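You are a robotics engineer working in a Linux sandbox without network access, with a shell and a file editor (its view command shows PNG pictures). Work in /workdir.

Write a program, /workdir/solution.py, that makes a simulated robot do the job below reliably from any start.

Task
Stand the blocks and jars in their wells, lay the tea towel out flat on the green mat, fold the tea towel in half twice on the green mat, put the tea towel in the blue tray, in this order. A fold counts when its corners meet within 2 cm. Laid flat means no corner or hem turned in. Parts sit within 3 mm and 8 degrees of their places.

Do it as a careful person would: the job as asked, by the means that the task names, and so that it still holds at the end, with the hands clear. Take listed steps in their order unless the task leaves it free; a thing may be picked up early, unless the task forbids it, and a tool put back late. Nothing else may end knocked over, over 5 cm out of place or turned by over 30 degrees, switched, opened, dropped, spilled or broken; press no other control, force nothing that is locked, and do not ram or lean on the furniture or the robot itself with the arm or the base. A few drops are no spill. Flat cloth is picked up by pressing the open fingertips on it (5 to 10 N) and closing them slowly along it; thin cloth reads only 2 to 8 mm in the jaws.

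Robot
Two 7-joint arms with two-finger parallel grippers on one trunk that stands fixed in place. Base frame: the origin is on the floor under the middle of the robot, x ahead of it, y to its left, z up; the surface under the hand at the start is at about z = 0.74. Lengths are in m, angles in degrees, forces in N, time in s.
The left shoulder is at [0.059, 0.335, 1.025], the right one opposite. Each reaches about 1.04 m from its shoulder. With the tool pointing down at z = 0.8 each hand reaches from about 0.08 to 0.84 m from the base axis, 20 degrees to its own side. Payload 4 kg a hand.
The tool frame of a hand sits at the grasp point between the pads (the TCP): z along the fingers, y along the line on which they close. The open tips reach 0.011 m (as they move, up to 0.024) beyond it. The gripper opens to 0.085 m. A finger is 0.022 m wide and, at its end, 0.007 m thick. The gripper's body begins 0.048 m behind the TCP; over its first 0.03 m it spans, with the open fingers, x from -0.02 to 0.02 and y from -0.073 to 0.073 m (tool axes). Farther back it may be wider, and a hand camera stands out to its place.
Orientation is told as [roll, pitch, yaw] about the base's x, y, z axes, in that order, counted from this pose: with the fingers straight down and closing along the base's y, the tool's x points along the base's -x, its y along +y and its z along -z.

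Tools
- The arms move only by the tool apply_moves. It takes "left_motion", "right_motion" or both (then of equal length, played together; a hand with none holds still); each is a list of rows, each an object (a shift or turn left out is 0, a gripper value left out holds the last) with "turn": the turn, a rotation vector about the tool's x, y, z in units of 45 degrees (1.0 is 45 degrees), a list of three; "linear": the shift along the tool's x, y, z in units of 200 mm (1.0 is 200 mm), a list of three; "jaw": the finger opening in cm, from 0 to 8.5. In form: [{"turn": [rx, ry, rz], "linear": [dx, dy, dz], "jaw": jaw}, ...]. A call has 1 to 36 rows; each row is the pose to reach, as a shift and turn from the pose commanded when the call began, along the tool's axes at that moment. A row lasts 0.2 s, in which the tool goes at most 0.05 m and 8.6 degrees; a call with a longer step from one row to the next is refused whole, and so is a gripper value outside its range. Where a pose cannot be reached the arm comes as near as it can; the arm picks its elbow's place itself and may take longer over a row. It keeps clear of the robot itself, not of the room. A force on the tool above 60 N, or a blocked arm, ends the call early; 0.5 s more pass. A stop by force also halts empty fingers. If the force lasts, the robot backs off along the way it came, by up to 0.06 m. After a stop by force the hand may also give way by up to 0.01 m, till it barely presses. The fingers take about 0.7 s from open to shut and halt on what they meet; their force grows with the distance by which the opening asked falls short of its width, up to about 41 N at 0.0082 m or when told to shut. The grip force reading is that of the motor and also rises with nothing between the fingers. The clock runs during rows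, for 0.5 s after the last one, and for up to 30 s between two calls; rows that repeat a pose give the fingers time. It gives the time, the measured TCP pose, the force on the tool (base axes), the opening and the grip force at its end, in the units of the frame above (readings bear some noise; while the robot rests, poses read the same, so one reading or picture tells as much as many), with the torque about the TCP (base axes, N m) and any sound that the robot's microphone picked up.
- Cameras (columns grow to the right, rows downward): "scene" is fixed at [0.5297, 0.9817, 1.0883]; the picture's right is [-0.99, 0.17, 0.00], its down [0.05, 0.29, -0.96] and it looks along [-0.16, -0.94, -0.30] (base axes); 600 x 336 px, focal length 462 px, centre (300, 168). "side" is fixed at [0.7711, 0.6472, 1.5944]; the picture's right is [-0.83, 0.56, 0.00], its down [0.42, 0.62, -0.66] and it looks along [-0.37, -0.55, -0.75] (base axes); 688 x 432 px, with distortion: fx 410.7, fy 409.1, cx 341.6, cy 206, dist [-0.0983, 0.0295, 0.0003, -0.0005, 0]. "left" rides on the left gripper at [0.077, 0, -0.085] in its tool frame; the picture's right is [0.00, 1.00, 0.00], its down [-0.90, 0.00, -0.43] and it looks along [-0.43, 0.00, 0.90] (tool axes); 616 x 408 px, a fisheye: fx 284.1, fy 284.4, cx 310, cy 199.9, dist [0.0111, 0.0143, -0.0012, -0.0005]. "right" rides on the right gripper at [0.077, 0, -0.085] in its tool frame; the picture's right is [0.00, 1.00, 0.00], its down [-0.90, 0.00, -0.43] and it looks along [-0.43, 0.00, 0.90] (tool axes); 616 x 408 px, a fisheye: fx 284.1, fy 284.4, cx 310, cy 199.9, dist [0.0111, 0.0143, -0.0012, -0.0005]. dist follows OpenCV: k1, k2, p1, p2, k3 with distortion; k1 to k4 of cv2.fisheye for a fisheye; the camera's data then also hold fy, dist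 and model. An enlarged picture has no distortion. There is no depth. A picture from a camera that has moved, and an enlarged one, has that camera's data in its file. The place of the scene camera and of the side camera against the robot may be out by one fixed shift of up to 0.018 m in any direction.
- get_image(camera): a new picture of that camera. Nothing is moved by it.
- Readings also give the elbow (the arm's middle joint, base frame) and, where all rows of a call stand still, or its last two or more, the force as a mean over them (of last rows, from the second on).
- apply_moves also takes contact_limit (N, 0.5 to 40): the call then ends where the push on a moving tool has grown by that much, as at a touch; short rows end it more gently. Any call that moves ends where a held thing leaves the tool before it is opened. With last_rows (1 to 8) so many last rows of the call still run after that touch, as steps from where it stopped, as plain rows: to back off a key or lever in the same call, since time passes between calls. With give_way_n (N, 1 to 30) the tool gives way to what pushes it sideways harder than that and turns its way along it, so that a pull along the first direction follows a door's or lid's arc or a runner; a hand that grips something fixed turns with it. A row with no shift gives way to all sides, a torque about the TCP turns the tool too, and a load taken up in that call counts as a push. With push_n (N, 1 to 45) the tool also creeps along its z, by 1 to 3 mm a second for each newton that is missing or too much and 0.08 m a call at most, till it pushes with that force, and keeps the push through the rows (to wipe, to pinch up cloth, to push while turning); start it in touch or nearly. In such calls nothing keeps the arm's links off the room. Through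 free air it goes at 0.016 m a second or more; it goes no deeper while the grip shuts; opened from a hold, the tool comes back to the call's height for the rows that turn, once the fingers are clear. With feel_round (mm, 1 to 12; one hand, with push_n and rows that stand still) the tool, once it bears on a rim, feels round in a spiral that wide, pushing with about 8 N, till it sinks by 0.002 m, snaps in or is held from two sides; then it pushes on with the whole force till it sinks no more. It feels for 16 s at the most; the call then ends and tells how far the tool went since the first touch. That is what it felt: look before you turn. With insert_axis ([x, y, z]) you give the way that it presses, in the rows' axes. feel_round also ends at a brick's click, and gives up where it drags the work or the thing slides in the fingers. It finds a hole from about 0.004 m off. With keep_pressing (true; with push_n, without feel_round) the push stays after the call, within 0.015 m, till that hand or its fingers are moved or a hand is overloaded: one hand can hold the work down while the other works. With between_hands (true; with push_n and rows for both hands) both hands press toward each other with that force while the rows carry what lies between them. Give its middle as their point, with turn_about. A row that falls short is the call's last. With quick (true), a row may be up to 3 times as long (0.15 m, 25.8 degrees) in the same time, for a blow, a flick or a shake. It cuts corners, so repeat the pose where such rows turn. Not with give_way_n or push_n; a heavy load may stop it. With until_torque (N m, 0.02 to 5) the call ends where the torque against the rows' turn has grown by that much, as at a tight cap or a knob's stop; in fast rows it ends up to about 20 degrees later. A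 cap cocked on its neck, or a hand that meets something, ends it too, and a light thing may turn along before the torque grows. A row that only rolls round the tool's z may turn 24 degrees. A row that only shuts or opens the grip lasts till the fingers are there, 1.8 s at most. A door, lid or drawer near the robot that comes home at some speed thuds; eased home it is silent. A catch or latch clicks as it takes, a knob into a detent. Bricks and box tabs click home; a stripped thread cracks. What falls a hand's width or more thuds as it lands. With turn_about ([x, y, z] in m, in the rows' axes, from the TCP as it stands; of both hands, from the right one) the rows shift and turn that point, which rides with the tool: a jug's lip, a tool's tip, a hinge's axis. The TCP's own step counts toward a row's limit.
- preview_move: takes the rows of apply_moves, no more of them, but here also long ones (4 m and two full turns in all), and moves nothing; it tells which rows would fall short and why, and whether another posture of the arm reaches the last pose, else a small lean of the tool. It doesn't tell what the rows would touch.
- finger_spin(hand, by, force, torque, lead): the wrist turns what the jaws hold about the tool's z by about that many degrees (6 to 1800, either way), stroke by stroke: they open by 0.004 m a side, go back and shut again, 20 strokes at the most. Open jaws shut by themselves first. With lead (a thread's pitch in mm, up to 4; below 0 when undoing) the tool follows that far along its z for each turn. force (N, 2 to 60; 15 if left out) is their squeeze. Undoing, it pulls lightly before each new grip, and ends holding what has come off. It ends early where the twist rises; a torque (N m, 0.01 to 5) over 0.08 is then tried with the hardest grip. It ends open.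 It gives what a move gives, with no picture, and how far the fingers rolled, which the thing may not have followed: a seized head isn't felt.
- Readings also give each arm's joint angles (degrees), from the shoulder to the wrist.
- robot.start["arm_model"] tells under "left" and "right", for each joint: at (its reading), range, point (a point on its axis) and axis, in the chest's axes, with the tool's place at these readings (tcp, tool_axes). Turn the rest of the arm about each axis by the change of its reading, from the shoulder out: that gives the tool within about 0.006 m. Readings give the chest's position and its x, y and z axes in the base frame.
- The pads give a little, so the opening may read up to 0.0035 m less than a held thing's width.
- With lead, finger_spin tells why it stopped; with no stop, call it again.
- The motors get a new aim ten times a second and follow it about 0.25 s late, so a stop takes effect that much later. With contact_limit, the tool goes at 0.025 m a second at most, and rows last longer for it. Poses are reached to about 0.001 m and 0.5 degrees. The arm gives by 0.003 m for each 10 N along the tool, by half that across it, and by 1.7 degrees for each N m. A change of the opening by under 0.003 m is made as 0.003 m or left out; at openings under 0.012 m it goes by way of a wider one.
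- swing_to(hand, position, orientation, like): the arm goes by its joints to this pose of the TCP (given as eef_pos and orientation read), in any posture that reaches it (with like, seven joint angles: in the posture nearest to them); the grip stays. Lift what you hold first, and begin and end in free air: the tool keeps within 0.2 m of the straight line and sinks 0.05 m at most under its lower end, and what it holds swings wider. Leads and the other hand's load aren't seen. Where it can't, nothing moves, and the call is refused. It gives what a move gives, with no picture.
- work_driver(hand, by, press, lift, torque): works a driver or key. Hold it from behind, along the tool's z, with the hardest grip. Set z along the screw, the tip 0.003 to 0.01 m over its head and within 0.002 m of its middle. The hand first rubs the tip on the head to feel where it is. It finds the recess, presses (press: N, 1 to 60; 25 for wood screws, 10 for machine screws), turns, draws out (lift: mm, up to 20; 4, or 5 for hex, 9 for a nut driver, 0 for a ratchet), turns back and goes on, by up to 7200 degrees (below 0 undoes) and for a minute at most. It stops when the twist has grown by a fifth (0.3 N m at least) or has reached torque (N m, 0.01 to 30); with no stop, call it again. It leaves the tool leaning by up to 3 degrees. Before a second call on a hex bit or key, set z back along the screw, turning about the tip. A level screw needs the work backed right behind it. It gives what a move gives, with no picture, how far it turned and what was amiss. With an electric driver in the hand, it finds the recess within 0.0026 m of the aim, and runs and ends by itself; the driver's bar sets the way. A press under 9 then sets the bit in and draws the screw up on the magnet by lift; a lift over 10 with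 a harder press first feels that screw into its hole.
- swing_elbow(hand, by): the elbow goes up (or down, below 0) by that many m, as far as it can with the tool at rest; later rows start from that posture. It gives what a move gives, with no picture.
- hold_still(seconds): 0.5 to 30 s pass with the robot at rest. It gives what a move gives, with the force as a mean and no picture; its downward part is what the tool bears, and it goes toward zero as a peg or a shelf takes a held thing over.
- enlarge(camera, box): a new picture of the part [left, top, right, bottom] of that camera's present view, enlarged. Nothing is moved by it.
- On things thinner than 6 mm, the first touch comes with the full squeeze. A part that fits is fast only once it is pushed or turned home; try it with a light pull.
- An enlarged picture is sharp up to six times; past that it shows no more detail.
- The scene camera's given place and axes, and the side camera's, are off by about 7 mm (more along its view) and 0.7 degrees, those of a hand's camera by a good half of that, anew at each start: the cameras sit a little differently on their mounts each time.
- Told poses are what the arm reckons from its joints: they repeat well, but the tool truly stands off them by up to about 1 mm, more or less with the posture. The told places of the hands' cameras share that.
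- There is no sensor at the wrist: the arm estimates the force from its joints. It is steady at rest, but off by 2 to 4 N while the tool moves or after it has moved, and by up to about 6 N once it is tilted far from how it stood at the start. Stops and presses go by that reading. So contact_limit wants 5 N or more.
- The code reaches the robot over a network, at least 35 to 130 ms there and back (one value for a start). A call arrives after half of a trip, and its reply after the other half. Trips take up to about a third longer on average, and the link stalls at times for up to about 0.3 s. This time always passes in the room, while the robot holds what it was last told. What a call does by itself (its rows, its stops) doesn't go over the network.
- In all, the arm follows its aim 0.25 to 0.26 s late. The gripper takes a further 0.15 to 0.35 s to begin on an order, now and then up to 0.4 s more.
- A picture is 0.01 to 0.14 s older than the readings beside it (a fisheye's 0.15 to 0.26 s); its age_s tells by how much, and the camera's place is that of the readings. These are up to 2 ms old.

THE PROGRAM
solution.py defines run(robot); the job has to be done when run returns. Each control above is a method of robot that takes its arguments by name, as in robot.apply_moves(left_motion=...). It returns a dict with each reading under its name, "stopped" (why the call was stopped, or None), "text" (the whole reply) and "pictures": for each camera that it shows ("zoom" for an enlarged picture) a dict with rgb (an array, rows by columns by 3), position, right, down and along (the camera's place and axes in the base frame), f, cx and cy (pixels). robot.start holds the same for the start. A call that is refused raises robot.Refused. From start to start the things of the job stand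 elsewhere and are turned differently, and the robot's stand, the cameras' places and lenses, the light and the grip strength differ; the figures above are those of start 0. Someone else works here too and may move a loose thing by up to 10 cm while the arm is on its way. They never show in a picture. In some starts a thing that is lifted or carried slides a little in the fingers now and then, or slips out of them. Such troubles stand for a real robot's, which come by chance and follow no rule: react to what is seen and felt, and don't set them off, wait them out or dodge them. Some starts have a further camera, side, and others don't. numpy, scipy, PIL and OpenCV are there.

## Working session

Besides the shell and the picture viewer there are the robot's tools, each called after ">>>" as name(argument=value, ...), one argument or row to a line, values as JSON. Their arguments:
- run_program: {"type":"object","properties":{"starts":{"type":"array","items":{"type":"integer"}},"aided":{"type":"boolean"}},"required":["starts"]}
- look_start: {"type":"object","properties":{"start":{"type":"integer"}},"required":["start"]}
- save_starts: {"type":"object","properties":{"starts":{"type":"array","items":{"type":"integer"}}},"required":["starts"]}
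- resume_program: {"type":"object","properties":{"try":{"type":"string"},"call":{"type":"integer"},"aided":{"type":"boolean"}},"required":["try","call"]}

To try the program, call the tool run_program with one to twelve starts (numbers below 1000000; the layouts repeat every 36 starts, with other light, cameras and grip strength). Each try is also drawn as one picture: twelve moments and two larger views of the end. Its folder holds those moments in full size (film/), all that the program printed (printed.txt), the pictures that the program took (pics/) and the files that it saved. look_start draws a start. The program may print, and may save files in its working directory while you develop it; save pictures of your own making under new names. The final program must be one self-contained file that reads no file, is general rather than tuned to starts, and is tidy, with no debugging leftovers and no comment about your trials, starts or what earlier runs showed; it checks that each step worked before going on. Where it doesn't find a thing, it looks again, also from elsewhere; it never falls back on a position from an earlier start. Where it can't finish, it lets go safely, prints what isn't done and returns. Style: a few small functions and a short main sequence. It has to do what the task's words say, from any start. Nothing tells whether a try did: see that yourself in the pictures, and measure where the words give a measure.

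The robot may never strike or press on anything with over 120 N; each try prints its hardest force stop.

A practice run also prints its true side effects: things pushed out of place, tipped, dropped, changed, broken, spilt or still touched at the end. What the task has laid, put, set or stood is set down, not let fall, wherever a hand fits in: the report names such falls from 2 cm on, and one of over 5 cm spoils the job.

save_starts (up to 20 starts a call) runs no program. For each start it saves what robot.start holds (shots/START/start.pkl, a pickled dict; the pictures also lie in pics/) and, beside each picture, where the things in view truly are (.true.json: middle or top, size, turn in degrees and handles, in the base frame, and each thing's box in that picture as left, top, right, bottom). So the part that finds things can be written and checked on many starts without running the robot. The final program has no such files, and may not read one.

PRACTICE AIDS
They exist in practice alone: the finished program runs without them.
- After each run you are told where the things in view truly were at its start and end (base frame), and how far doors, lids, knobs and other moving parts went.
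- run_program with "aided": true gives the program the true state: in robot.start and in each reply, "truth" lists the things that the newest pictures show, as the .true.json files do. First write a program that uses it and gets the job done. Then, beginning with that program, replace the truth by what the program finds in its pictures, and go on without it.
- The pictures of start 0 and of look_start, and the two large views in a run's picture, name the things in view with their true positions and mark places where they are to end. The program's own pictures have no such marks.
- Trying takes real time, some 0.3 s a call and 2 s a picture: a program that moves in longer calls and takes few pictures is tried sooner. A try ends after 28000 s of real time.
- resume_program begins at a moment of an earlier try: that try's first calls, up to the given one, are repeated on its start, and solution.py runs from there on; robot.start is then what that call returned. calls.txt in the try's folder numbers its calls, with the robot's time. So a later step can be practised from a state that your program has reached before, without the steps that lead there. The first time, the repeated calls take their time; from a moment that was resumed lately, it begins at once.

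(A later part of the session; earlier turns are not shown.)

```bash
cd /workdir; for R in runs/044_*; do echo "--- $R"; sed -n '1p;/== PARTS/,$p' $R/log.txt | grep -v "^#" | grep -v "^taut\|^TRAY" | sed 's/tips \[[^]]*\]//; s/| 01.*//' | awk '/== FLAT/{f=1} f||/^==|^SEE|TROUBLE|steps/' | cut -c1-190; done
```

```text
--- runs/044_start253
{'steps': 10, 'tries': 1, 'ex': 0.03, 'bias': 0.007, 'tilt': 0}
== PARTS
SEE 319 area 0.25  motifs 5 hems [] 
SEE 331 area 0.51  motifs 5 hems [] cut
SEE 347 area 0.61  motifs 9 hems [] cut
== pull
SEE 365 area 0.97  motifs 15 hems [(4, 450), (28, 425)] 
== slide
SEE 379 area 1.00  motifs 15 hems [(2, 453), (12, 441)] 
== slide
SEE 393 area 1.00  motifs 15 hems [(2, 456), (11, 443)] 
== slide
SEE 407 area 1.00  motifs 15 hems [(1, 454), (8, 454)] 
== None
== FLAT
SEE 426 area 0.53  motifs 7 hems [] 
TOWEL [[552 197 741] [573 163 741] [256 182 743] [240 177 745]] 0.53 0.756 
shape [18.0, 21.0] [3.0, 10.0, 21.0, 19.0] 1.0596
== FOLD1
behind left 77 0 0.0027
behind right 77 0 0.007
NOW lift [[512 194 787] [544 156 770] [259 178 743] [242 173 745]] 0.804 hands [513, 180, 812] [521, -34, 810]
NOW hang [[697 191 1047] [720 151 1075] [692 178 776] [689 186 765]] 1.075 hands [694, 178, 1072] [692, -35, 1073]
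NOW mid [[455 192 818] [428 143 778] [578 124 741] [562 189 741]] 0.834 hands [454, 179, 842] [454, -34, 843]
SEE 441 area 0.13  motifs 1 hems [] cut
TOWEL [[455 192 818] [429 143 778] [578 124 741] [562 189 741]] 0.33 0.834 
corner [0.5641, 0.1867]
SEE 450 area 0.28  motifs 3 hems [] 
TOWEL [[574 183 741] [517 143 744] [578 124 741] [562 189 741]] 0.27 0.779 
shape [6.8396, 32.0385] [17.0, 10.0, 9.0, 5.0] 1.1281
TROUBLE the corners of a fold do not meet
61, in run
    log('== PARTS'); TowelWork(arms,eyes,mat).finish(); log('== DONE')
                     ~~~~~~~~~~~~~~~~~~~~~~~~~~~~~~~^^
  File "solution.py", line 1747, in finish
    towel = self.fold_again(towel)
  File "solution.py", line 1715, in fold_again
    return self.check_fold(TWICE_FOLDED)
           ~~~~~~~~~~~~~~~^^^^^^^^^^^^^^
  File "solution.py", line 1631, in check_fold
    raise Trouble("the corners of a fold do not meet")
<run_path>.Trouble: the corners of a fold do not meet

--- runs/044_start261
{'steps': 10, 'tries': 1, 'ex': 0.03, 'bias': 0.005, 'tilt': 3}
== PARTS
SEE 211 area 0.27  motifs 4 hems [] 
SEE 222 area 0.27  motifs 2 hems [] cut
SEE 238 area 0.58  motifs 9 hems [] cut
== pull
SEE 245 area 0.38  motifs 6 hems [] cut
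SEE 247 area 0.57  motifs 8 hems [] 
== lay
SEE 267 area 0.98  motifs 15 hems [(14, 446), (3, 446)] 
== slide
SEE 281 area 0.99  motifs 15 hems [(9, 450), (2, 445)] cut
SEE 283 area 0.99  motifs 15 hems [(9, 449), (2, 445)] 
== slide
SEE 297 area 1.00  motifs 15 hems [(7, 447), (2, 456)] 
== None
== FLAT
SEE 316 area 0.52  motifs 9 hems [] 
TOWEL [[243 170 741] [247 173 743] [564 170 742] [559 165 741]] 0.52 0.755 
shape [6.6299, 11.0914] [1.0, 2.0, 5.0, 7.0] 1.0384
== FOLD1
behind left 77 0 0.0031
behind right 77 0 0.0059
NOW lift [[251 174 741] [264 180 743] [523 169 789] [536 157 777]] 0.809 hands [524, 156, 812] [522, -45, 811]
NOW hang [[700 175 765] [694 183 779] [697 170 1050] [713 157 1042]] 1.07 hands [693, 157, 1072] [694, -44, 1071]
NOW mid [[561 175 741] [544 185 741] [454 171 820] [469 159 810]] 0.839 hands [454, 158, 842] [454, -43, 842]
SEE 331 area 0.12  motifs 2 hems [] cut
TOWEL [[561 175 741] [544 185 741] [454 171 820] [469 159 810]] 0.28 0.84 
corner [0.5619, 0.1742]
SEE 340 area 0.27  motifs 6 hems [] 
TOWEL [[561 176 741] [544 185 741] [576 169 742] [574 168 743]] 0.27 0.761 
shape [13.0, 14.0] [6.0, 11.0, 17.0, 8.0] 1.0994
== FOLD2
behind left 77 0 0.0109
behind right 77 0 0.0037
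NOW lift [[568 165 741] [550 175 741] [586 159 741] [583 159 741]] 0.817 hands [457, 165, 815] [455, -42, 813]
laid [-0.0984, -0.3005] [-5.8039, 0.3379]
NOW tdown [[382 -225 746] [375 -123 745] [430 -143 745] [389 -237 745]] 0.781 hands [288, -131, 775] [289, -337, 774]
SEE 368 area 0.26  motifs 5 hems [] 
TOWEL [[382 -225 745] [375 -123 745] [430 -139 745] [389 -235 745]] 0.26 0.779 
shape [25.8415, 6.6913] [8.0, 24.0, 22.0, 7.0] 1.0428
== DONE
--- runs/044_start262
{'steps': 10, 'tries': 1, 'ex': 0.03, 'bias': 0.005, 'tilt': 0}
== PARTS
SEE 275 area 0.26  motifs 5 hems [] 
SEE 287 area 0.36  motifs 3 hems [] cut
SEE 303 area 0.63  motifs 9 hems [] cut
== pull
SEE 321 area 0.94  motifs 15 hems [(2, 447), (37, 420)] 
== lay
SEE 341 area 1.01  motifs 15 hems [(2, 452), (12, 453)] 
== slide
SEE 355 area 1.01  motifs 15 hems [(3, 454), (11, 454)] 
== slide
SEE 369 area 1.01  motifs 15 hems [(3, 454), (10, 454)] 
== slide
SEE 383 area 1.01  motifs 15 hems [(2, 456), (8, 455)] 
== None
== FLAT
SEE 402 area 0.53  motifs 9 hems [] 
TOWEL [[703 91 741] [702 98 741] [386 98 746] [387 95 741]] 0.52 0.755 
shape [7.6431, 12.0161] [1.0, 2.0, 5.0, 6.0] 1.0542
== FOLD1
behind left 76 0 0.0072
behind right 77 0 0.0045
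NOW lift [[663 88 791] [665 94 797] [392 98 746] [392 95 741]] 0.811 hands [663, 82, 816] [663, -120, 811]
NOW hang [[729 85 1048] [728 92 1054] [732 94 766] [738 85 762]] 1.069 hands [721, 82, 1072] [719, -119, 1072]
NOW mid [[482 88 819] [483 94 825] [577 104 741] [592 88 751]] 0.839 hands [481, 83, 843] [482, -119, 843]
SEE 417 area 0.11  motifs 1 hems [] cut
TOWEL [[481 88 819] [483 94 825] [577 104 741] [592 88 751]] 0.29 0.839 
corner [0.596, 0.0863]
SEE 426 area 0.29  motifs 5 hems [] 
TOWEL [[617 74 741] [614 81 749] [577 104 741] [592 89 750]] 0.28 0.761 
shape [19.4783, 27.7305] [12.0, 15.0, 22.0, 10.0] 1.1677
== FOLD2
behind left 77 0 0.0093
behind right 77 0 0.0027
NOW lift [[611 75 741] [609 81 747] [579 101 741] [593 86 751]] 0.809 hands [484, 86, 815] [480, -127, 813]
laid [0.0654, -0.3094] [0.2096, 0.0778]
NOW tdown [[584 -358 745] [546 -269 745] [521 -234 748] [562 -341 746]] 0.783 hands [444, -245, 777] [427, -457, 777]
SEE 453 area 0.29  motifs 4 hems [] 
TOWEL [[584 -358 745] [547 -269 745] [524 -235 749] [562 -341 746]] 0.27 0.784 
shape [30.0, 38.0] [2.0, 41.0, 33.0, 39.0] 1.1571
TROUBLE the towel does not lie folded in the tray
Traceback (most recent call last):
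  File "solution.py", line 1861, in run
    log('== PARTS'); TowelWork(arms,eyes,mat).finish(); log('== DONE')
                     ~~~~~~~~~~~~~~~~~~~~~~~~~~~~~~~^^
  File "solution.py", line 1750, in finish
    return self.into_tray(towel)
           ~~~~~~~~~~~~~~^^^^^^^
  File "solution.py", line 1737, in into_tray
    raise Trouble("the towel does not lie folded in the tray")
<run_path>.Trouble: the towel does not lie folded in the tray

--- runs/044_start273
{'steps': 10, 'tries': 1, 'ex': 0.03, 'bias': 0.007, 'tilt': 0}
== PARTS
SEE 229 area 0.23  motifs 3 hems [] 
TROUBLE the arm did not arrive (fell short)
== mishap
SEE 241 area 0.23  motifs 3 hems [] 
TROUBLE the arm did not arrive (fell short)
== mishap
SEE 253 area 0.23  motifs 4 hems [] 
TROUBLE the arm did not arrive (fell short)
== mishap
SEE 265 area 0.23  motifs 3 hems [] 
TROUBLE the arm did not arrive (fell short)
== mishap
SEE 277 area 0.23  motifs 3 hems [] 
TROUBLE the arm did not arrive (fell short)
== mishap
SEE 289 area 0.23  motifs 4 hems [] 
TROUBLE the arm did not arrive (fell short)
== mishap
SEE 301 area 0.23  motifs 4 hems [] 
TROUBLE the arm did not arrive (fell short)
== mishap
SEE 313 area 0.23  motifs 4 hems [] 
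TROUBLE the arm did not arrive (fell short)
== mishap
SEE 325 area 0.23  motifs 4 hems [] 
TROUBLE the arm did not arrive (fell short)
== mishap
SEE 337 area 0.23  motifs 4 hems [] 
TROUBLE the arm did not arrive (fell short)
== mishap
TROUBLE the towel does not lie flat
--- runs/044_start274
{'steps': 10, 'tries': 1, 'ex': 0.03, 'bias': 0.005, 'tilt': 0}
== PARTS
SEE 205 area 0.24  motifs 2 hems [] 
SEE 216 area 0.40  motifs 5 hems [] cut
== pull
SEE 236 area 0.59  motifs 10 hems [] 
== lay
SEE 256 area 0.92  motifs 13 hems [] cut
SEE 258 area 0.92  motifs 14 hems [] 
== lay
SEE 278 area 0.99  motifs 15 hems [(12, 445), (10, 450)] 
== slide
SEE 292 area 1.00  motifs 15 hems [(9, 453), (9, 447)] 
== slide
SEE 306 area 1.00  motifs 15 hems [(9, 452), (10, 450)] 
== slide
SEE 320 area 1.00  motifs 15 hems [(9, 453), (9, 448)] 
== None
== FLAT
TROUBLE the right hand has no cloth
inish(); log('== DONE')
                     ~~~~~~~~~~~~~~~~~~~~~~~~~~~~~~~^^
  File "solution.py", line 1745, in finish
    towel = self.fold_across(towel)
  File "solution.py", line 1645, in fold_across
    self.pinch(pinches)
    ~~~~~~~~~~^^^^^^^^^
  File "solution.py", line 1426, in pinch
    self.check_hold(pinches)
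    ~~~~~~~~~~~~~~~^^^^^^^^^
  File "solution.py", line 1431, in check_hold
    raise Trouble(f"the {hand} hand has no cloth")
<run_path>.Trouble: the right hand has no cloth

--- runs/044_start278
{'steps': 10, 'tries': 1, 'ex': 0.03, 'bias': 0.005, 'tilt': 3}
== PARTS
SEE 284 area 0.24  motifs 3 hems [] 
SEE 297 area 0.24  motifs 3 hems [] 
TROUBLE the left hand has no cloth
== mishap
SEE 310 area 0.27  motifs 2 hems [] 
SEE 323 area 0.27  motifs 4 hems [] 
TROUBLE the left hand has no cloth
== mishap
SEE 336 area 0.29  motifs 4 hems [] 
SEE 349 area 0.29  motifs 4 hems [] 
SEE 365 area 0.38  motifs 5 hems [] cut
== pull
SEE 371 area 0.39  motifs 5 hems [] 
SEE 383 area 0.32  motifs 3 hems [] cut
SEE 400 area 0.57  motifs 9 hems [] cut
== pull
SEE 418 area 1.00  motifs 15 hems [(1, 450), (11, 449)] 
== slide
SEE 432 area 1.00  motifs 15 hems [(1, 456), (10, 446)] 
== slide
SEE 446 area 1.01  motifs 15 hems [(1, 454), (7, 452)] 
== None
== FLAT
SEE 465 area 0.51  motifs 7 hems [] 
TOWEL [[716 155 741] [726 148 741] [408 164 742] [436 116 741]] 0.5 0.767 
shape [5.5379, 16.3955] [2.0, 19.0, 9.0, 15.0] 1.0191
== FOLD1
behind left 77 44 0.0024
behind right 77 0 0.0037
NOW missed [[721 133 741] [683 147 788] [418 159 742] [447 111 741]] 0.818 hands [686, 142, 810] [667, -41, 812]
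SEE 484 area 0.50  motifs 7 hems [] 
TOWEL [[727 144 741] [735 150 741] [423 147 742] [455 101 741]] 0.48 0.765 
shape [8.4807, 5.3349] [12.0, 1.0, 19.0, 8.0] 0.9951
behind left 77 0 0.0041
behind right 77 0 0.0027
NOW lift [[691 145 785] [692 144 786] [428 149 741] [459 102 741]] 0.816 hands [694, 133, 809] [689, -51, 810]
NOW hang [[726 152 1048] [727 151 1050] [756 153 781] [759 132 769]] 1.083 hands [721, 142, 1072] [719, -41, 1071]
NOW mid [[482 154 817] [482 153 819] [568 178 750] [596 148 749]] 0.849 hands [482, 142, 842] [482, -42, 842]
SEE 499 area 0.19  motifs 1 hems [] cut
TOWEL [[481 154 817] [482 153 819] [568 178 750] [596 148 749]] 0.29 0.849 
corner [0.571, 0.1759]
SEE 508 area 0.28  motifs 4 hems [] 
TOWEL [[582 173 746] [590 177 741] [581 180 749] [608 148 741]] 0.27 0.767 
shape [21.334, 19.2432] [12.0, 23.0, 20.0, 3.0] 1.1288
== FOLD2
behind left 77 0 0.0068
behind right 77 0 0.0031
NOW lift [[573 170 743] [582 175 741] [572 179 745] [600 144 741]] 0.819 hands [471, 171, 814] [463, -34, 812]
laid [-0.2933, -0.1181] [0.3055, -0.0815]
NOW tdown [[538 -123 745] [538 -109 747] [534 -117 745] [568 -150 745]] 0.781 hands [421, -131, 776] [434, -335, 775]
SEE 536 area 0.28  motifs 4 hems [] 
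TOWEL [[537 -124 745] [539 -110 745] [533 -118 745] [567 -150 745]] 0.27 0.771 
shape [26.6478, 23.112] [3.0, 22.0, 35.0, 26.0] 1.1135
TROUBLE the towel does not lie folded in the tray
Traceback (most recent call last):
  File "solution.py", line 1861, in run
    log('== PARTS'); TowelWork(arms,eyes,mat).finish(); log('== DONE')
                     ~~~~~~~~~~~~~~~~~~~~~~~~~~~~~~~^^
  File "solution.py", line 1750, in finish
    return self.into_tray(towel)
           ~~~~~~~~~~~~~~^^^^^^^
  File "solution.py", line 1737, in into_tray
    raise Trouble("the towel does not lie folded in the tray")
<run_path>.Trouble: the towel does not lie folded in the tray

--- runs/044_start281
{'steps': 10, 'tries': 1, 'ex': 0.03, 'bias': 0.007, 'tilt': 3}
== PARTS
SEE 248 area 0.25  motifs 4 hems [] 
SEE 260 area 0.34  motifs 3 hems [] cut
SEE 276 area 0.82  motifs 11 hems [] cut
== pull
SEE 282 area 0.81  motifs 10 hems [] 
== lay
SEE 302 area 1.00  motifs 15 hems [(9, 449), (3, 452)] 
== slide
SEE 316 area 1.01  motifs 15 hems [(7, 456), (3, 452)] 
== None
== FLAT
SEE 335 area 0.52  motifs 9 hems [] cut
TOWEL [[382 92 741] [378 83 741] [695 99 741] [699 94 741]] 0.51 0.754 
SEE 337 area 0.51  motifs 9 hems [] 
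TOWEL [[382 92 741] [378 83 741] [695 99 741] [699 94 741]] 0.51 0.754 
shape [4.1971, 8.2436] [8.0, 6.0, 1.0, 5.0] 1.0226
== FOLD1
behind left 77 0 0.0044
behind right 77 0 0.0053
NOW lift [[387 95 741] [383 87 741] [657 98 791] [656 91 784]] 0.803 hands [657, 84, 810] [662, -116, 810]
NOW hang [[735 90 762] [730 87 765] [728 94 1053] [729 86 1046]] 1.067 hands [721, 82, 1072] [720, -119, 1072]
NOW mid [[595 89 749] [577 93 749] [482 95 823] [482 88 816]] 0.835 hands [481, 81, 842] [481, -120, 842]
SEE 352 area 0.11  motifs 1 hems [] cut
TOWEL [[595 89 749] [577 93 749] [482 94 823] [482 87 816]] 0.3 0.835 
corner [0.599, 0.0855]
SEE 361 area 0.29  motifs 5 hems [] 
TOWEL [[596 89 742] [581 95 741] [618 79 743] [619 75 741]] 0.28 0.76 
shape [19.8937, 23.6196] [10.0, 11.0, 17.0, 11.0] 1.1616
== FOLD2
behind left 77 0 0.004
behind right 77 0 0.0027
NOW lift [[592 94 742] [576 99 741] [609 85 742] [613 82 741]] 0.811 hands [485, 76, 814] [485, -132, 813]
laid [0.3946, -0.2104] [-0.1, 0.0028]
NOW tdown [[542 -205 745] [489 -204 746] [564 -220 746] [562 -220 745]] 0.775 hands [423, -230, 776] [424, -438, 775]
SEE 388 area 0.27  motifs 4 hems [] 
TOWEL [[554 -207 745] [499 -203 746] [575 -224 746] [573 -224 745]] 0.27 0.775 
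shape [20.5543, 13.3237] [23.0, 7.0, 14.0, 14.0] 1.0974
== DONE
--- runs/044_start283
{'steps': 10, 'tries': 1, 'ex': 0.03, 'bias': 0.005, 'tilt': 3}
== PARTS
SEE 345 area 0.26  motifs 2 hems [] 
SEE 356 area 0.42  motifs 6 hems [] cut
SEE 372 area 0.57  motifs 8 hems [] cut
== pull
SEE 390 area 0.94  motifs 15 hems [(50, 395), (9, 441)] 
== lay
SEE 410 area 0.93  motifs 15 hems [(37, 417), (30, 424)] 
== lay
SEE 430 area 0.93  motifs 15 hems [(39, 418), (35, 421)] 
== lay
SEE 450 area 0.92  motifs 15 hems [(36, 417), (38, 417)] 
SEE 462 area 0.42  motifs 5 hems [] cut
SEE 478 area 0.55  motifs 7 hems [] cut
== pull
SEE 496 area 0.98  motifs 15 hems [(26, 424), (10, 451)] 
== slide
SEE 510 area 0.99  motifs 15 hems [(20, 430), (10, 452)] 
== slide
SEE 524 area 0.99  motifs 15 hems [(15, 439), (10, 453)] cut
SEE 526 area 0.99  motifs 15 hems [(15, 439), (10, 453)] 
== slide
SEE 540 area 1.01  motifs 15 hems [(9, 442), (8, 458)] 
== slide
SEE 554 area 1.01  motifs 15 hems [(3, 454), (7, 456)] 
== None
== FLAT
SEE 573 area 0.51  motifs 9 hems [] 
TOWEL [[657 92 747] [655 95 752] [342 99 743] [342 88 745]] 0.5 0.756 
shape [6.0, 9.0] [1.0, 3.0, 6.0, 6.0] 1.0279
== FOLD1
behind left 77 0 0.0032
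behind right 77 0 0.0048
NOW lift [[618 87 808] [618 83 818] [352 103 741] [349 89 748]] 0.818 hands [618, 80, 810] [618, -116, 809]
NOW hang [[721 88 1069] [718 85 1079] [738 102 776] [715 81 765]] 1.079 hands [720, 81, 1072] [722, -115, 1072]
NOW mid [[481 89 840] [480 85 851] [571 117 749] [595 85 741]] 0.851 hands [480, 82, 842] [482, -115, 842]
SEE 588 area 0.14  motifs 1 hems [] cut
TOWEL [[481 89 840] [480 85 851] [571 117 749] [595 85 741]] 0.3 0.851 
corner [0.574, 0.1134]
SEE 597 area 0.27  motifs 4 hems [] 
TOWEL [[584 112 755] [591 107 764] [580 118 747] [602 84 741]] 0.26 0.772 
shape [13.2378, 17.0066] [11.0, 15.0, 15.0, 1.0] 1.0926
== FOLD2
behind left 77 0 0.0108
behind right 77 0 0.0036
NOW lift [[579 111 753] [586 108 761] [574 116 747] [598 82 741]] 0.818 hands [475, 102, 813] [476, -102, 813]
laid [0.3313, -1.1917] [-0.0059, 0.1999]
NOW tdown [[523 -398 745] [483 -302 751] [475 -299 745] [496 -382 745]] 0.786 hands [370, -311, 775] [383, -514, 775]
SEE 625 area 0.27  motifs 4 hems [] 
TOWEL [[523 -397 745] [483 -302 750] [475 -298 745] [498 -383 745]] 0.26 0.786 
TROUBLE the towel does not lie folded in the tray
Traceback (most recent call last):
  File "solution.py", line 1861, in run
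    log('== PARTS'); TowelWork(arms,eyes,mat).finish(); log('== DONE')
                     ~~~~~~~~~~~~~~~~~~~~~~~~~~~~~~~^^
  File "solution.py", line 1750, in finish
    return self.into_tray(towel)
           ~~~~~~~~~~~~~~^^^^^^^
  File "solution.py", line 1737, in into_tray
    raise Trouble("the towel does not lie folded in the tray")
<run_path>.Trouble: the towel does not lie folded in the tray

--- runs/044_start284
{'steps': 10, 'tries': 1, 'ex': 0.03, 'bias': 0.007, 'tilt': 3}
== PARTS
SEE 249 area 0.27  motifs 4 hems [] 
SEE 261 area 0.36  motifs 3 hems [] cut
SEE 277 area 0.61  motifs 8 hems [] cut
== pull
SEE 295 area 0.99  motifs 15 hems [(2, 449), (15, 451)] 
== slide
SEE 309 area 1.01  motifs 15 hems [(1, 455), (8, 452)] 
== None
== FLAT
SEE 328 area 0.48  motifs 6 hems [] 
TOWEL [[658 126 741] [654 158 755] [347 155 741] [358 118 741]] 0.47 0.759 
shape [-11.9427, 13.1657] [14.0, 6.0, 2.0, 5.0] 0.9567
== FOLD1
behind left 76 0 0.0108
behind right 77 0 0.006
NOW lift [[625 125 783] [625 154 804] [350 157 741] [360 119 741]] 0.81 hands [621, 145, 812] [623, -39, 812]
NOW hang [[734 -57 881] [727 152 1064] [722 148 761] [714 44 741]] 1.072 hands [720, 144, 1071] [721, -39, 1071]
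NOW mid [[476 -63 759] [485 154 835] [586 156 741] [641 88 741]] 0.841 hands [481, 145, 842] [481, -38, 842]
SEE 344 area 0.13  motifs 2 hems [] cut
TOWEL [[476 -63 759] [485 154 835] [586 156 741] [641 88 741]] 0.34 0.841 
corner [0.588, 0.1542]
SEE 353 area 0.30  motifs 2 hems [] 
TOWEL [[484 -66 754] [592 145 746] [586 156 741] [641 89 741]] 0.3 0.775 
shape [49.1481, 26.638] [18.0, 47.0, 51.0, 3.0] 1.2133
TROUBLE the corners of a fold do not meet
61, in run
    log('== PARTS'); TowelWork(arms,eyes,mat).finish(); log('== DONE')
                     ~~~~~~~~~~~~~~~~~~~~~~~~~~~~~~~^^
  File "solution.py", line 1747, in finish
    towel = self.fold_again(towel)
  File "solution.py", line 1715, in fold_again
    return self.check_fold(TWICE_FOLDED)
           ~~~~~~~~~~~~~~~^^^^^^^^^^^^^^
  File "solution.py", line 1631, in check_fold
    raise Trouble("the corners of a fold do not meet")
<run_path>.Trouble: the corners of a fold do not meet

--- runs/044_start285
{'steps': 10, 'tries': 1, 'ex': 0.03, 'bias': 0.007, 'tilt': 3}
== PARTS
SEE 250 area 0.22  motifs 4 hems [] 
SEE 262 area 0.34  motifs 4 hems [] cut
SEE 278 area 0.61  motifs 9 hems [] 
== pull
SEE 296 area 0.92  motifs 15 hems [(37, 409), (30, 450)] 
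== lay
SEE 316 area 0.99  motifs 15 hems [(3, 446), (9, 454)] 
== None
== FLAT
SEE 335 area 0.51  motifs 8 hems [] 
TOWEL [[649 101 741] [674 78 744] [356 92 741] [339 66 742]] 0.51 0.769 
shape [5.6877, 25.6738] [24.0, 9.0, 14.0, 22.0] 1.0176
== FOLD1
behind left 77 0 0.0032
behind right 77 0 0.0024
NOW lift [[607 91 787] [620 78 779] [360 92 741] [340 65 742]] 0.807 hands [609, 84, 812] [621, -117, 811]
NOW hang [[728 86 1047] [745 68 1035] [719 91 794] [709 83 763]] 1.066 hands [721, 81, 1071] [721, -119, 1072]
NOW mid [[481 88 817] [496 69 798] [546 100 742] [589 74 741]] 0.837 hands [480, 80, 842] [482, -120, 842]
SEE 350 area 0.11  motifs 1 hems [] cut
TOWEL [[481 88 817] [495 69 798] [546 100 742] [589 74 741]] 0.23 0.837 
corner [0.587, 0.0742]
SEE 359 area 0.24  motifs 2 hems [] 
TOWEL [[578 66 747] [588 43 743] [546 97 742] [593 76 741]] 0.23 0.784 
shape [6.0, 27.0] [30.0, 18.0, 22.0, 24.0] 0.955
TROUBLE the corners of a fold do not meet
61, in run
    log('== PARTS'); TowelWork(arms,eyes,mat).finish(); log('== DONE')
                     ~~~~~~~~~~~~~~~~~~~~~~~~~~~~~~~^^
  File "solution.py", line 1747, in finish
    towel = self.fold_again(towel)
  File "solution.py", line 1715, in fold_again
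    return self.check_fold(TWICE_FOLDED)
           ~~~~~~~~~~~~~~~^^^^^^^^^^^^^^
  File "solution.py", line 1631, in check_fold
    raise Trouble("the corners of a fold do not meet")
<run_path>.Trouble: the corners of a fold do not meet

--- runs/044_start287
{'steps': 10, 'tries': 1, 'ex': 0.03, 'bias': 0.005, 'tilt': 0}
== PARTS
SEE 300 area 0.27  motifs 5 hems [] 
SEE 312 area 0.36  motifs 4 hems [] cut
SEE 328 area 0.61  motifs 9 hems [] cut
== pull
SEE 346 area 0.99  motifs 15 hems [(1, 450), (8, 450)] 
== slide
SEE 360 area 1.00  motifs 15 hems [(1, 455), (7, 449)] 
== slide
SEE 374 area 1.00  motifs 15 hems [(1, 457), (6, 452)] 
== None
== FLAT
SEE 393 area 0.52  motifs 9 hems [] 
TOWEL [[568 109 743] [561 114 744] [246 114 749] [252 111 743]] 0.52 0.754 
shape [8.1351, 13.8511] [2.0, 5.0, 6.0, 4.0] 1.0494
== FOLD1
behind left 77 0 0.0035
behind right 77 0 0.0085
NOW lift [[525 109 790] [526 109 803] [250 115 748] [256 112 743]] 0.816 hands [526, 99, 812] [521, -105, 811]
NOW hang [[695 110 1049] [692 110 1062] [680 112 764] [686 104 762]] 1.077 hands [691, 101, 1071] [693, -103, 1071]
NOW mid [[454 111 821] [453 110 834] [555 122 741] [563 111 741]] 0.847 hands [453, 101, 843] [452, -104, 841]
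SEE 408 area 0.11  motifs 1 hems [] cut
TOWEL [[454 111 821] [453 110 834] [555 122 741] [563 111 741]] 0.3 0.847 
corner [0.5527, 0.1215]
SEE 417 area 0.27  motifs 4 hems [] 
TOWEL [[562 113 749] [558 115 749] [557 122 741] [565 111 741]] 0.27 0.768 
shape [7.6889, 12.1904] [2.0, 8.0, 4.0, 10.0] 1.0775
== FOLD2
behind left 77 0 0.0085
behind right 77 0 0.004
NOW lift [[556 115 747] [545 118 748] [549 123 741] [558 112 741]] 0.812 hands [443, 104, 815] [445, -97, 813]
laid [-0.2198, -0.593] [-6.513, 2.0896]
NOW tdown [[420 -187 747] [401 -181 754] [407 -177 745] [417 -187 745]] 0.776 hands [284, -186, 778] [277, -385, 777]
SEE 445 area 0.27  motifs 4 hems [] 
TOWEL [[420 -185 747] [401 -180 752] [407 -176 745] [417 -187 745]] 0.27 0.772 
shape [12.182, 7.8031] [11.0, 14.0, 10.0, 4.0] 1.0636
== DONE
--- runs/044_start292
{'steps': 10, 'tries': 1, 'ex': 0.03, 'bias': 0.007, 'tilt': 0}
== PARTS
SEE 231 area 0.23  motifs 4 hems [] 
SEE 242 area 0.32  motifs 3 hems [] cut
== pull
SEE 262 area 0.45  motifs 8 hems [] 
SEE 274 area 0.30  motifs 1 hems [] cut
SEE 290 area 0.44  motifs 5 hems [] cut
== pull
SEE 296 area 0.27  motifs 3 hems [] cut
SEE 298 area 0.44  motifs 5 hems [] 
SEE 310 area 0.39  motifs 4 hems [] cut
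SEE 326 area 0.50  motifs 6 hems [] cut
== pull
SEE 344 area 0.89  motifs 12 hems [] 
== lay
SEE 364 area 0.91  motifs 12 hems [] 
== lay
SEE 384 area 0.91  motifs 13 hems [] 
== lay
SEE 404 area 0.90  motifs 12 hems [] 
SEE 416 area 0.24  motifs 3 hems [] cut
SEE 432 area 0.54  motifs 6 hems [] cut
== pull
SEE 450 area 0.98  motifs 15 hems [(8, 445), (13, 435)] 
== slide
SEE 464 area 0.97  motifs 15 hems [(21, 432), (14, 451)] 
== slide
SEE 478 area 0.98  motifs 15 hems [(11, 449), (8, 455)] 
== slide
TROUBLE the towel does not lie flat
```

```bash
cd /workdir; cat mont.py; f=""; for s in 253:407 253:426 261:297 261:316 278:446 278:465 284:309 284:328 285:316 285:335 287:374 287:393; do f="$f runs/044_start${s%:*}/t${s#*:}.jpg"; done; python3 mont.py v/m.png 4 480 $f; cat src/e12.py src/e13.py
```

```text
import sys, cv2, numpy as np
def mont(ims,n,fn,w=None):
    ims=[cv2.imread(i) if isinstance(i,str) else i for i in ims]
    ims=[cv2.cvtColor(i,cv2.COLOR_GRAY2BGR) if i.ndim==2 else i for i in ims]
    if w: ims=[cv2.resize(i,(w,int(i.shape[0]*w/i.shape[1])),interpolation=cv2.INTER_AREA) for i in ims]
    H=max(i.shape[0] for i in ims);W=max(i.shape[1] for i in ims)
    ims=[cv2.copyMakeBorder(i,0,H-i.shape[0],0,W-i.shape[1],0) for i in ims]
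    while len(ims)%n: ims.append(np.zeros_like(ims[0]))
    cv2.imwrite(fn,np.vstack([np.hstack(ims[i:i+n]) for i in range(0,len(ims),n)]))
if __name__=='__main__':
    mont(sys.argv[4:],int(sys.argv[2]),sys.argv[1],int(sys.argv[3]))
import re
RUN=int(os.path.basename(os.getcwd())[:3])
START=int(os.getcwd().split('start')[-1])
TABLE={33:dict(push=4,steps=16,w=0.055,i=0.016,ic=0.016,b=0.003),34:dict(push=5,steps=20,w=0.07,i=0.013,ic=0.008,b=0.003),35:dict(push=5,steps=13,w=0.042,i=0.011,ic=0.006,b=0.003),36:dict(push=5,steps=24,w=0.084,i=0.02,ic=0.012,b=0.003)}
VAR=TABLE[RUN]
def mid(self,towel):
    middle, line = towel.frame(); near = left_of(line); pinches={}; cs='left' if self.mat.middle[1]<0.1 else 'right'
    for hand, yaw in (("left", -90), ("right", -270)):
        spot = towel.edge(middle, SIDE[hand] * line) - VAR['ic' if hand==cs else 'i'] * SIDE[hand] * line
        probe=spot-0.015*SIDE[hand]*line
        spot = spot+((towel.edge(probe, near) + towel.edge(probe, -near)) / 2-probe) - VAR['b'] * near
        pinches[hand] = Pinch(spot, near, yaw, width=VAR['w'])
    self.touch_down(pinches)
    self.work_fingers(pinches, (1,1, *np.linspace(1, 0, VAR['steps'] + 1), 0), VAR['push'])
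    if self.arms.reading['stopped']: log('STOP'); self.work_fingers(pinches, np.linspace(self.arms.width('left')/VAR['w'], 0, VAR['steps']), VAR['push'])
    log('widths', self.arms.width('left'), self.arms.width('right')); dbg_truth(self,'pinched')
    self.rise(0.17); dbg_truth(self,'hang')
    cv2.imwrite('s.jpg',self.arms.robot.enlarge(camera='scene',box=[200,60,480,260])['pictures']['zoom']['rgb'][...,::-1])
    end = self.mat.place(-0.11, np.clip(-self.mat.middle[1], -0.05, 0.05))
    self.drape(end, -self.mat.ahead, self.mat.left, 0.145, 0.23); dbg_truth(self,'down')
    self.release()
def run(robot):
    log(VAR)
    try:
        arms,eyes,mat=resumed(robot,'028_start%d'%START)
        w=TowelWork.__new__(TowelWork); w.arms,w.eyes,w.mat,w.bed,w.square=arms,eyes,mat,mat,{}
        t=eval(re.search(r'TRAY (\[.*?\]) (\S+)',open('/workdir/runs/028_start%d/log.txt'%START).read()).expand(r'(\1,\2)')); w.tray=Frame(np.array(t[0]),t[1])
        towel=w.survey(); mid(w,towel); w.survey().is_folded_to((0.228,0.158))
    except Exception as e:
        import traceback; log(traceback.format_exc()[-700:])
import re
RUN=int(os.path.basename(os.getcwd())[:3])
START=int(os.getcwd().split('start')[-1])
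def corners(w):
    for cam in ('right','scene'):
        t=[t for t in w.arms.robot.get_image(camera=cam)['truth'] if t['name']=='tea towel']
        if t: return np.array(t[0]['own_corners'])*1000
# end(+1 far), outer finger's inner face from the edge (+ = on the cloth), width, pinned share, tilt, push, inset from hem
T={37:((1,.006,.048,1,0,7,.011),(-1,-.003,.048,1,4,7,.011),(1,-.003,.06,1,3,7,.013),(-1,.006,.06,0,0,7,.013),(1,.006,.07,0,0,6,.013),(-1,-.003,.07,0.5,3,6,.013)),
   38:((1,-.003,.048,1,4,7,.011),(-1,.006,.048,1,0,7,.011),(1,.006,.06,0,0,7,.013),(-1,-.003,.06,1,3,7,.013),(1,-.003,.07,0.5,3,6,.013),(-1,.006,.07,0,0,6,.013))}
def test(self):
    h='right'; A=self.arms; park(A,'left'); spot=self.mat.middle
    for k,(end,gap,w,pin,tilt,push,ins) in enumerate(T[RUN]):
        towel=self.look(h,spot); middle,line=towel.frame(); side=left_of(line)*end
        corner=towel.rim[np.argmin(towel.rim@(line+side))]
        p=Pinch(corner+(w/2+gap)*line+ins*side,line,shift=line*w/2*pin,width=w); pinches={h:p}
        c0=corners(self); self.touch_down(pinches)
        if tilt: A.move({h:A.pose(h).moved(0.002*UP,lean=line*tilt)})
        n=int(w/0.0035)
        for _ in range(3):
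            s0=min(1,A.width(h)/w); self.work_fingers(pinches,(s0,s0,*np.linspace(s0,0,n+1),0),push)
            if not A.reading['stopped']: break
        c1=corners(self); wd=A.width(h); low=A.pose(h); A.move({h:low.moved(0.05*UP)},step=0.015); c2=corners(self)
        cv2.imwrite('g%d.jpg'%k,A.robot.enlarge(camera=h,box=[200,130,420,350])['pictures']['zoom']['rgb'][...,::-1])
        i=[0,1] if end>0 else [3,2]; f=lambda c:str(c.round().astype(int).tolist()).replace(', ',' ')
        log((end,gap,w,pin,tilt,push),'w',wd,A.width(h),'before',f(c0[i]-at(corner*1000,740)),'pinched',f(c1[i]-at(low.pos*1000,740)),'lifted',f(c2[i]-at(low.pos*1000,740)))
        A.move({h:low},step=0.015); self.work_fingers(pinches,np.linspace(0,1,n+1),4); [A.move({h:replace(A.pose(h),pos=at(A.pose(h).pos,0.82))}) for _ in range(2)]
    self.look(h,spot)
def run(robot):
    try:
        arms,eyes,mat=resumed(robot,'028_start%d'%START)
        w=TowelWork.__new__(TowelWork); w.arms,w.eyes,w.mat,w.bed,w.square=arms,eyes,mat,mat,{}
        t=eval(re.search(r'TRAY (\[.*?\]) (\S+)',open('/workdir/runs/028_start%d/log.txt'%START).read()).expand(r'(\1,\2)')); w.tray=Frame(np.array(t[0]),t[1])
        test(w)
    except Exception as e:
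        import traceback; log(traceback.format_exc()[-700:])
```

View /workdir/v/m.png

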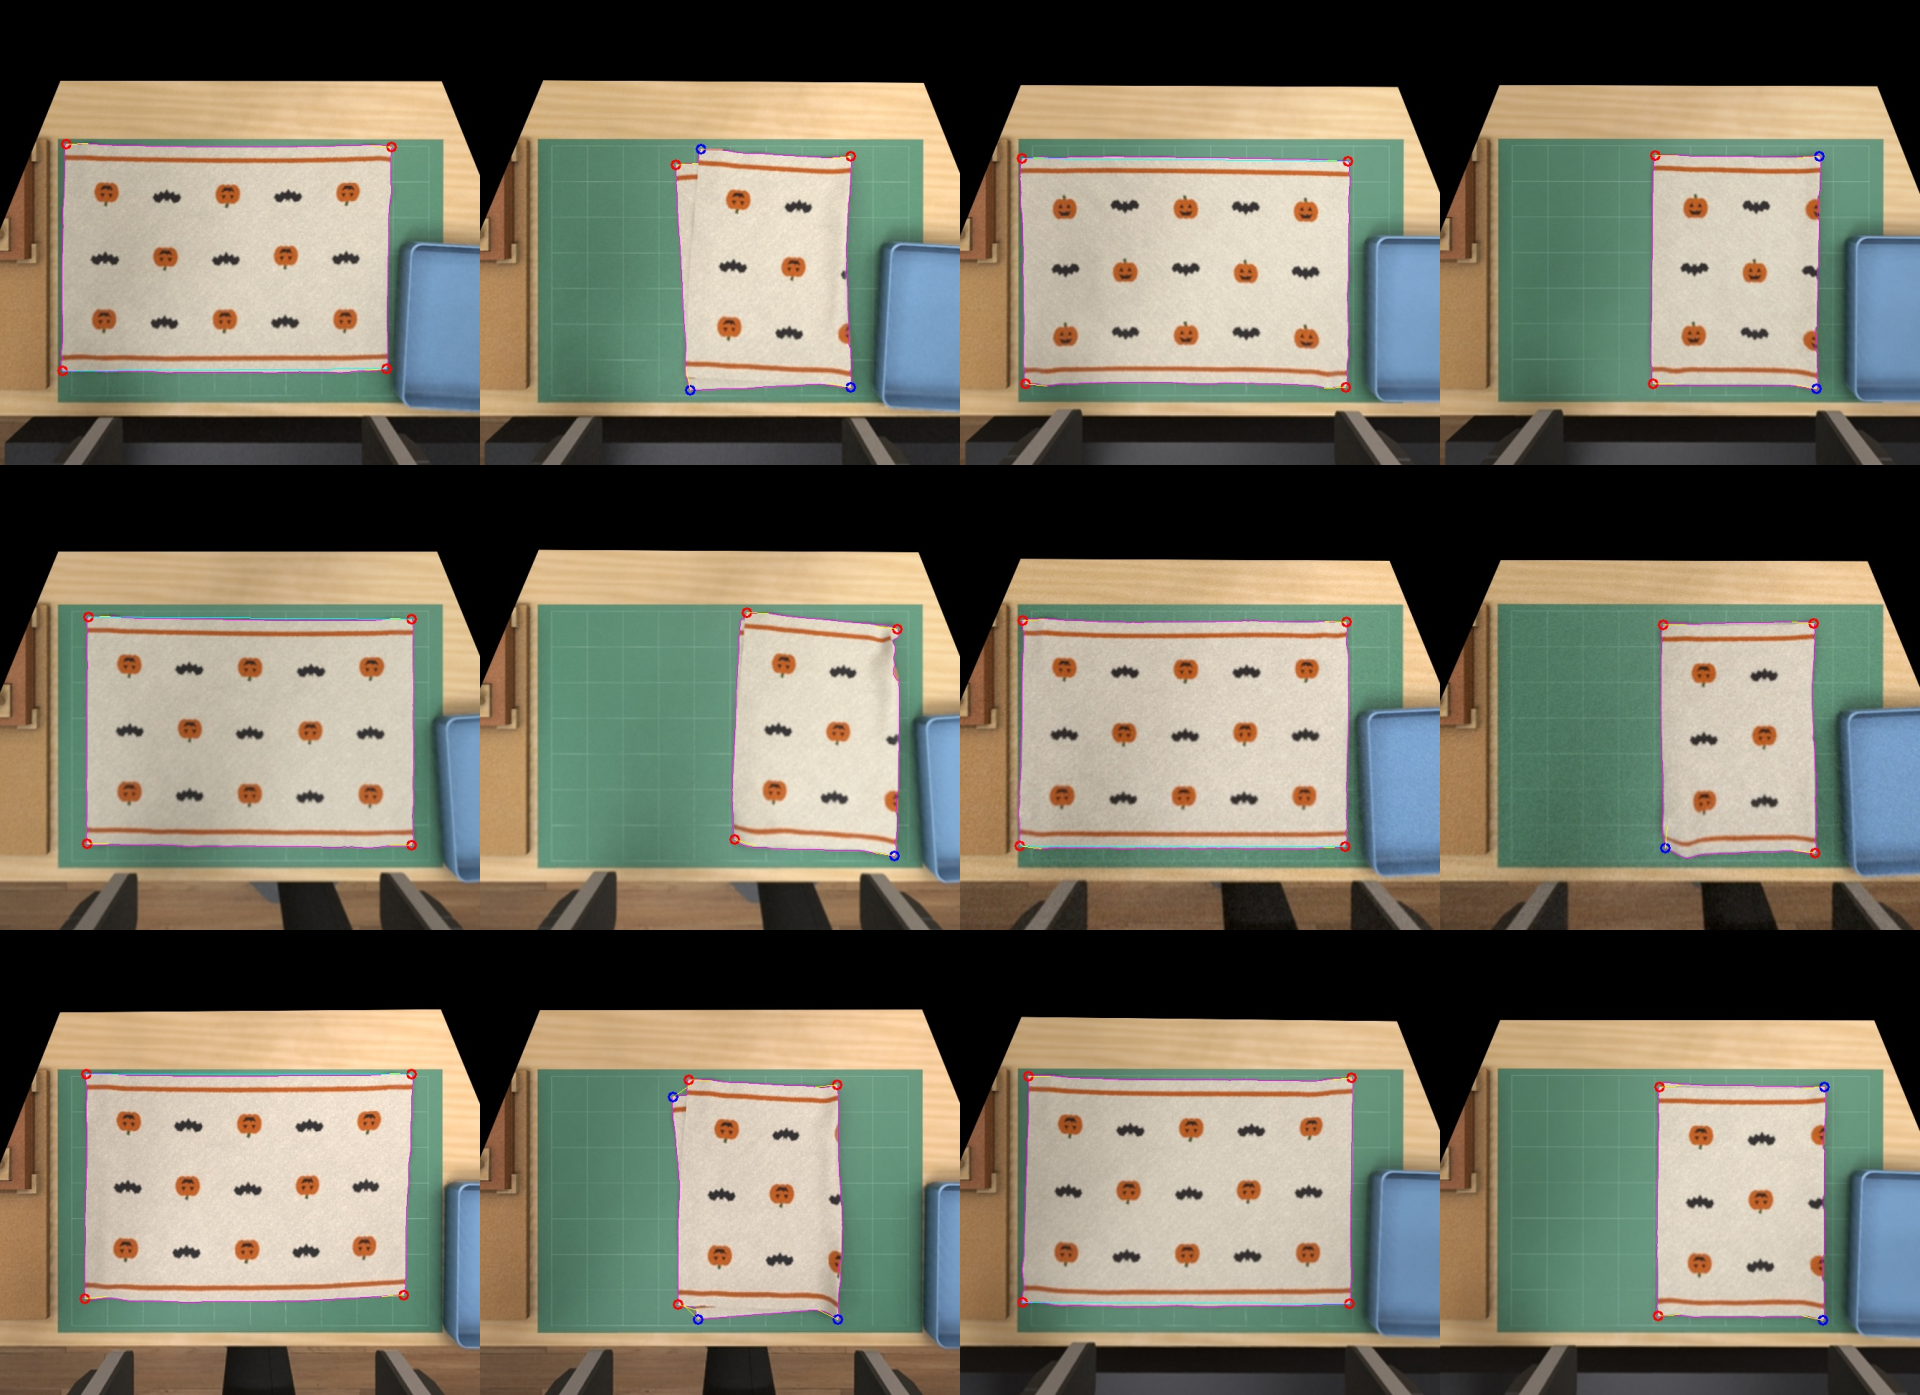

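```bash
cd /workdir; for R in runs/028_* runs/026_*; do grep -q "== FLAT" $R/log.txt || continue; echo "$R $(head -1 $R/log.txt | cut -c1-130)"; sed -n '/== FLAT/,$p' $R/log.txt | grep "^TOWEL\|^==\|TROUBLE" | head -6 | cut -c1-150; done; grep -n "def fold_across" -A60 src/towel_v2.py.bak | head -110
```

```text
runs/028_start109 {'steps': 10, 'tries': 1, 'open': 0, 'slide': 0.04, 'sweep': 1, 'bias': 0.003, 'w2': 0.04, 'd': 0.02, 'wt': 0.072, 'inn': 0.018}
== FLAT
TOWEL [[564 203 741] [554 208 742] [238 206 742] [247 206 741]] 0.52 0.753 | 01 11 23 9 12 316 30 317
== FOLD1
TOWEL [[446 129 741] [435 180 743] [434 173 743] [348 87 741]] 0.27 0.777 | 01 52 23 121 12 7 30 106
TROUBLE the corners of a fold do not meet
runs/028_start115 {'steps': 10, 'tries': 1, 'open': 1, 'slide': 0.04, 'sweep': 1, 'bias': 0.003, 'w2': 0.055, 'd': 0.026, 'wt': 0.085, 'inn': 0.022}
== FLAT
TOWEL [[660 169 741] [656 173 741] [339 174 743] [344 167 741]] 0.51 0.753 | 01 5 23 8 12 317 30 316
== FOLD1
TOWEL [[560 62 741] [522 171 742] [511 169 744] [463 96 743]] 0.25 0.78 | 01 115 23 87 12 11 30 102
TROUBLE the corners of a fold do not meet
runs/028_start125 {'steps': 10, 'tries': 1, 'open': 1, 'slide': 0.014, 'sweep': 1, 'bias': 0.003, 'w2': 0.04, 'd': 0.02, 'wt': 0.072, 'inn': 0.018}
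== FLAT
TOWEL [[561 201 741] [555 208 745] [239 204 742] [247 204 741]] 0.51 0.755 | 01 10 23 8 12 316 30 314
== FOLD1
TOWEL [[497 98 742] [434 178 745] [429 178 742] [380 98 741]] 0.31 0.768 | 01 101 23 93 12 5 30 117
TROUBLE the corners of a fold do not meet
runs/028_start130 {'steps': 10, 'tries': 1, 'open': 1, 'slide': 0.014, 'sweep': 1, 'bias': 0.003, 'w2': 0.055, 'd': 0.02, 'wt': 0.072, 'inn': 0.018}
== FLAT
TROUBLE the arm did not arrive (fell short)
runs/028_start134 {'steps': 10, 'tries': 1, 'open': 0, 'slide': 0.014, 'sweep': 1, 'bias': 0.003, 'w2': 0.04, 'd': 0.026, 'wt': 0.085, 'inn': 0.022}
== FLAT
TROUBLE the arm did not arrive (fell short)
runs/028_start137 {'steps': 10, 'tries': 1, 'open': 1, 'slide': 0.014, 'sweep': 0, 'bias': 0.004, 'w2': 0.055, 'd': 0.026, 'wt': 0.085, 'inn': 0.022
== FLAT
TROUBLE the arm did not arrive (fell short)
runs/028_start139 {'steps': 10, 'tries': 1, 'open': 0, 'slide': 0.014, 'sweep': 1, 'bias': 0.003, 'w2': 0.055, 'd': 0.02, 'wt': 0.072, 'inn': 0.018}
== FLAT
TOWEL [[660 -12 742] [650 -7 741] [336 -4 741] [342 -12 741]] 0.51 0.755 | 01 11 23 10 12 314 30 318
== FOLD1
TOWEL [[514 -117 741] [533 -93 746] [529 -100 744] [494 -117 741]] 0.26 0.775 | 01 31 23 39 12 8 30 20
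TROUBLE the corners of a fold do not meet
runs/028_start140 {'steps': 10, 'tries': 1, 'open': 0, 'slide': 0.04, 'sweep': 1, 'bias': 0.003, 'w2': 0.055, 'd': 0.026, 'wt': 0.085, 'inn': 0.022}
== FLAT
TOWEL [[658 202 742] [654 209 742] [337 208 743] [342 206 741]] 0.51 0.754 | 01 8 23 5 12 317 30 316
== FOLD1
TOWEL [[588 90 741] [519 185 758] [501 175 743] [513 115 741]] 0.29 0.778 | 01 118 23 61 12 25 30 79
TROUBLE the corners of a fold do not meet
runs/028_start141 {'steps': 10, 'tries': 1, 'open': 1, 'slide': 0.04, 'sweep': 1, 'bias': 0.003, 'w2': 0.04, 'd': 0.026, 'wt': 0.085, 'inn': 0.022}
== FLAT
TOWEL [[664 -11 742] [657 -8 741] [340 -7 745] [348 -12 745]] 0.51 0.755 | 01 7 23 9 12 317 30 316
== FOLD1
TOWEL [[534 -110 741] [584 45 741] [451 61 741] [527 -98 741]] 0.28 0.792 | 01 162 23 176 12 133 30 13
TROUBLE the corners of a fold do not meet
runs/028_start143 {'steps': 10, 'tries': 1, 'open': 0, 'slide': 0.014, 'sweep': 0, 'bias': 0.004, 'w2': 0.055, 'd': 0.02, 'wt': 0.072, 'inn': 0.018}
== FLAT
TOWEL [[561 30 741] [553 31 741] [236 36 741] [244 29 741]] 0.51 0.755 | 01 8 23 10 12 317 30 317
== FOLD1
TOWEL [[437 -72 741] [427 88 741] [336 43 741] [422 -62 741]] 0.24 0.785 | 01 160 23 135 12 101 30 18
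TROUBLE the corners of a fold do not meet
499:    def fold_across(self, towel):
500-        """Pinches both long hems at their middles, lifts the towel so that it hangs double and lays it down."""
501-        middle, lengthwise = towel.frame()
502-        column = towel.motifs[np.argsort(np.abs((towel.motifs - middle) @ lengthwise))[:3]]
503-        near, centre, far = column[np.argsort(column @ self.mat.ahead)]
504-        way = self.mat.left * (1 if self.mat.middle[1] < 0.1 else -1)
505-        pinches = {}
506-        for hand, motif in (("left", far), ("right", near)):
507-            outward = unit(motif - centre)
508-            pinches[hand] = Pinch(towel.edge(motif, outward) - 0.015 * outward - 0.002 * way, left_of(unit(far - near)))
509-        self.pinch(pinches)
510-        self.rise(0.25)
511-        halfway = self.bed.place(-0.005, np.clip(0.05 - self.bed.middle[1], -0.01, 0.04))
512-        self.drape(halfway + 0.15 * way, way, self.mat.ahead, 0.215, 0.30)
513-        self.release()
514-        return self.check_fold((TOWEL_LONG / 2, TOWEL_SHORT))
515-
516-    def fold_again(self, towel):
517-        """The same across the first fold. The half that ends below takes the longer way round, so it is given more."""
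518-        middle, line = towel.frame()
519-        near = left_of(line)
520-        pinches, width = {}, VAR['w2']
521-        for hand, yaw in (("left", -90), ("right", -270)):
522-            spot = towel.edge(middle, SIDE[hand] * line) - 0.018 * SIDE[hand] * line
523-            spot = (towel.edge(spot, near) + towel.edge(spot, -near)) / 2 - VAR['bias'] * near
524-            pinches[hand] = Pinch(spot, near, yaw, near * width / 2 * VAR['sweep'], width)
525-        self.pinch(pinches)
526-        log('widths', self.arms.width('left'), self.arms.width('right'))
527-        self.rise(0.17)
528-        end = self.mat.place(-0.11, np.clip(-self.mat.middle[1], -0.05, 0.05))
529-        self.drape(end, -self.mat.ahead, self.mat.left, 0.145, 0.23)
530-        self.release()
531-        return self.check_fold((TOWEL_LONG / 2, TOWEL_SHORT / 2))
532-
533-    def take_corners(self):
534-        """Takes all four layers at both open corners, the fingers coming from the mat on either side of each."""
535-        for _ in range(3):
536-            towel = self.survey()
537-            line, pinches = towel.frame()[1], {}
538-            for hand, yaw in (("left", -135), ("right", -225)):
539-                inward = unit(left_of(line) - SIDE[hand] * line)
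540-                corner = towel.rim[np.argmin(towel.rim @ inward)]
541-                pinches[hand] = Pinch(corner + VAR['d'] * inward, left_of(inward), yaw, -SIDE[hand] * VAR['inn'] * line, VAR['wt'])
542-            self.pinch(pinches, 9)
543-            log('widths', self.arms.width('left'), self.arms.width('right'))
544-            if min(self.arms.width(hand) for hand in HANDS) > FOUR_LAYERS:
545-                return
546-            self.work_fingers(pinches, np.linspace(0, 1, 6), 3)
547-            self.rise(0.06)
548-        raise Trouble("the folded towel could not be picked up whole")
549-
550-    def into_tray(self):
551-        """Carries the folded towel hanging from its open corners and lays it in the tray, crease first."""
552-        def over(ahead, height):
553-            return at(self.tray.place(ahead), TOUCH_Z + 0.012 + height)
554-
555-        self.tray = self.find_tray()
556-        self.take_corners()
557-        self.rise(0.17)
558-        self.carry([over(-0.086, 0.18)], self.tray.left)
559-        views = [self.eyes[hand].picture(at(self.tray.place(0.08, SIDE[hand] * 0.08), TRAY_TOP), 38) for hand in HANDS]
```

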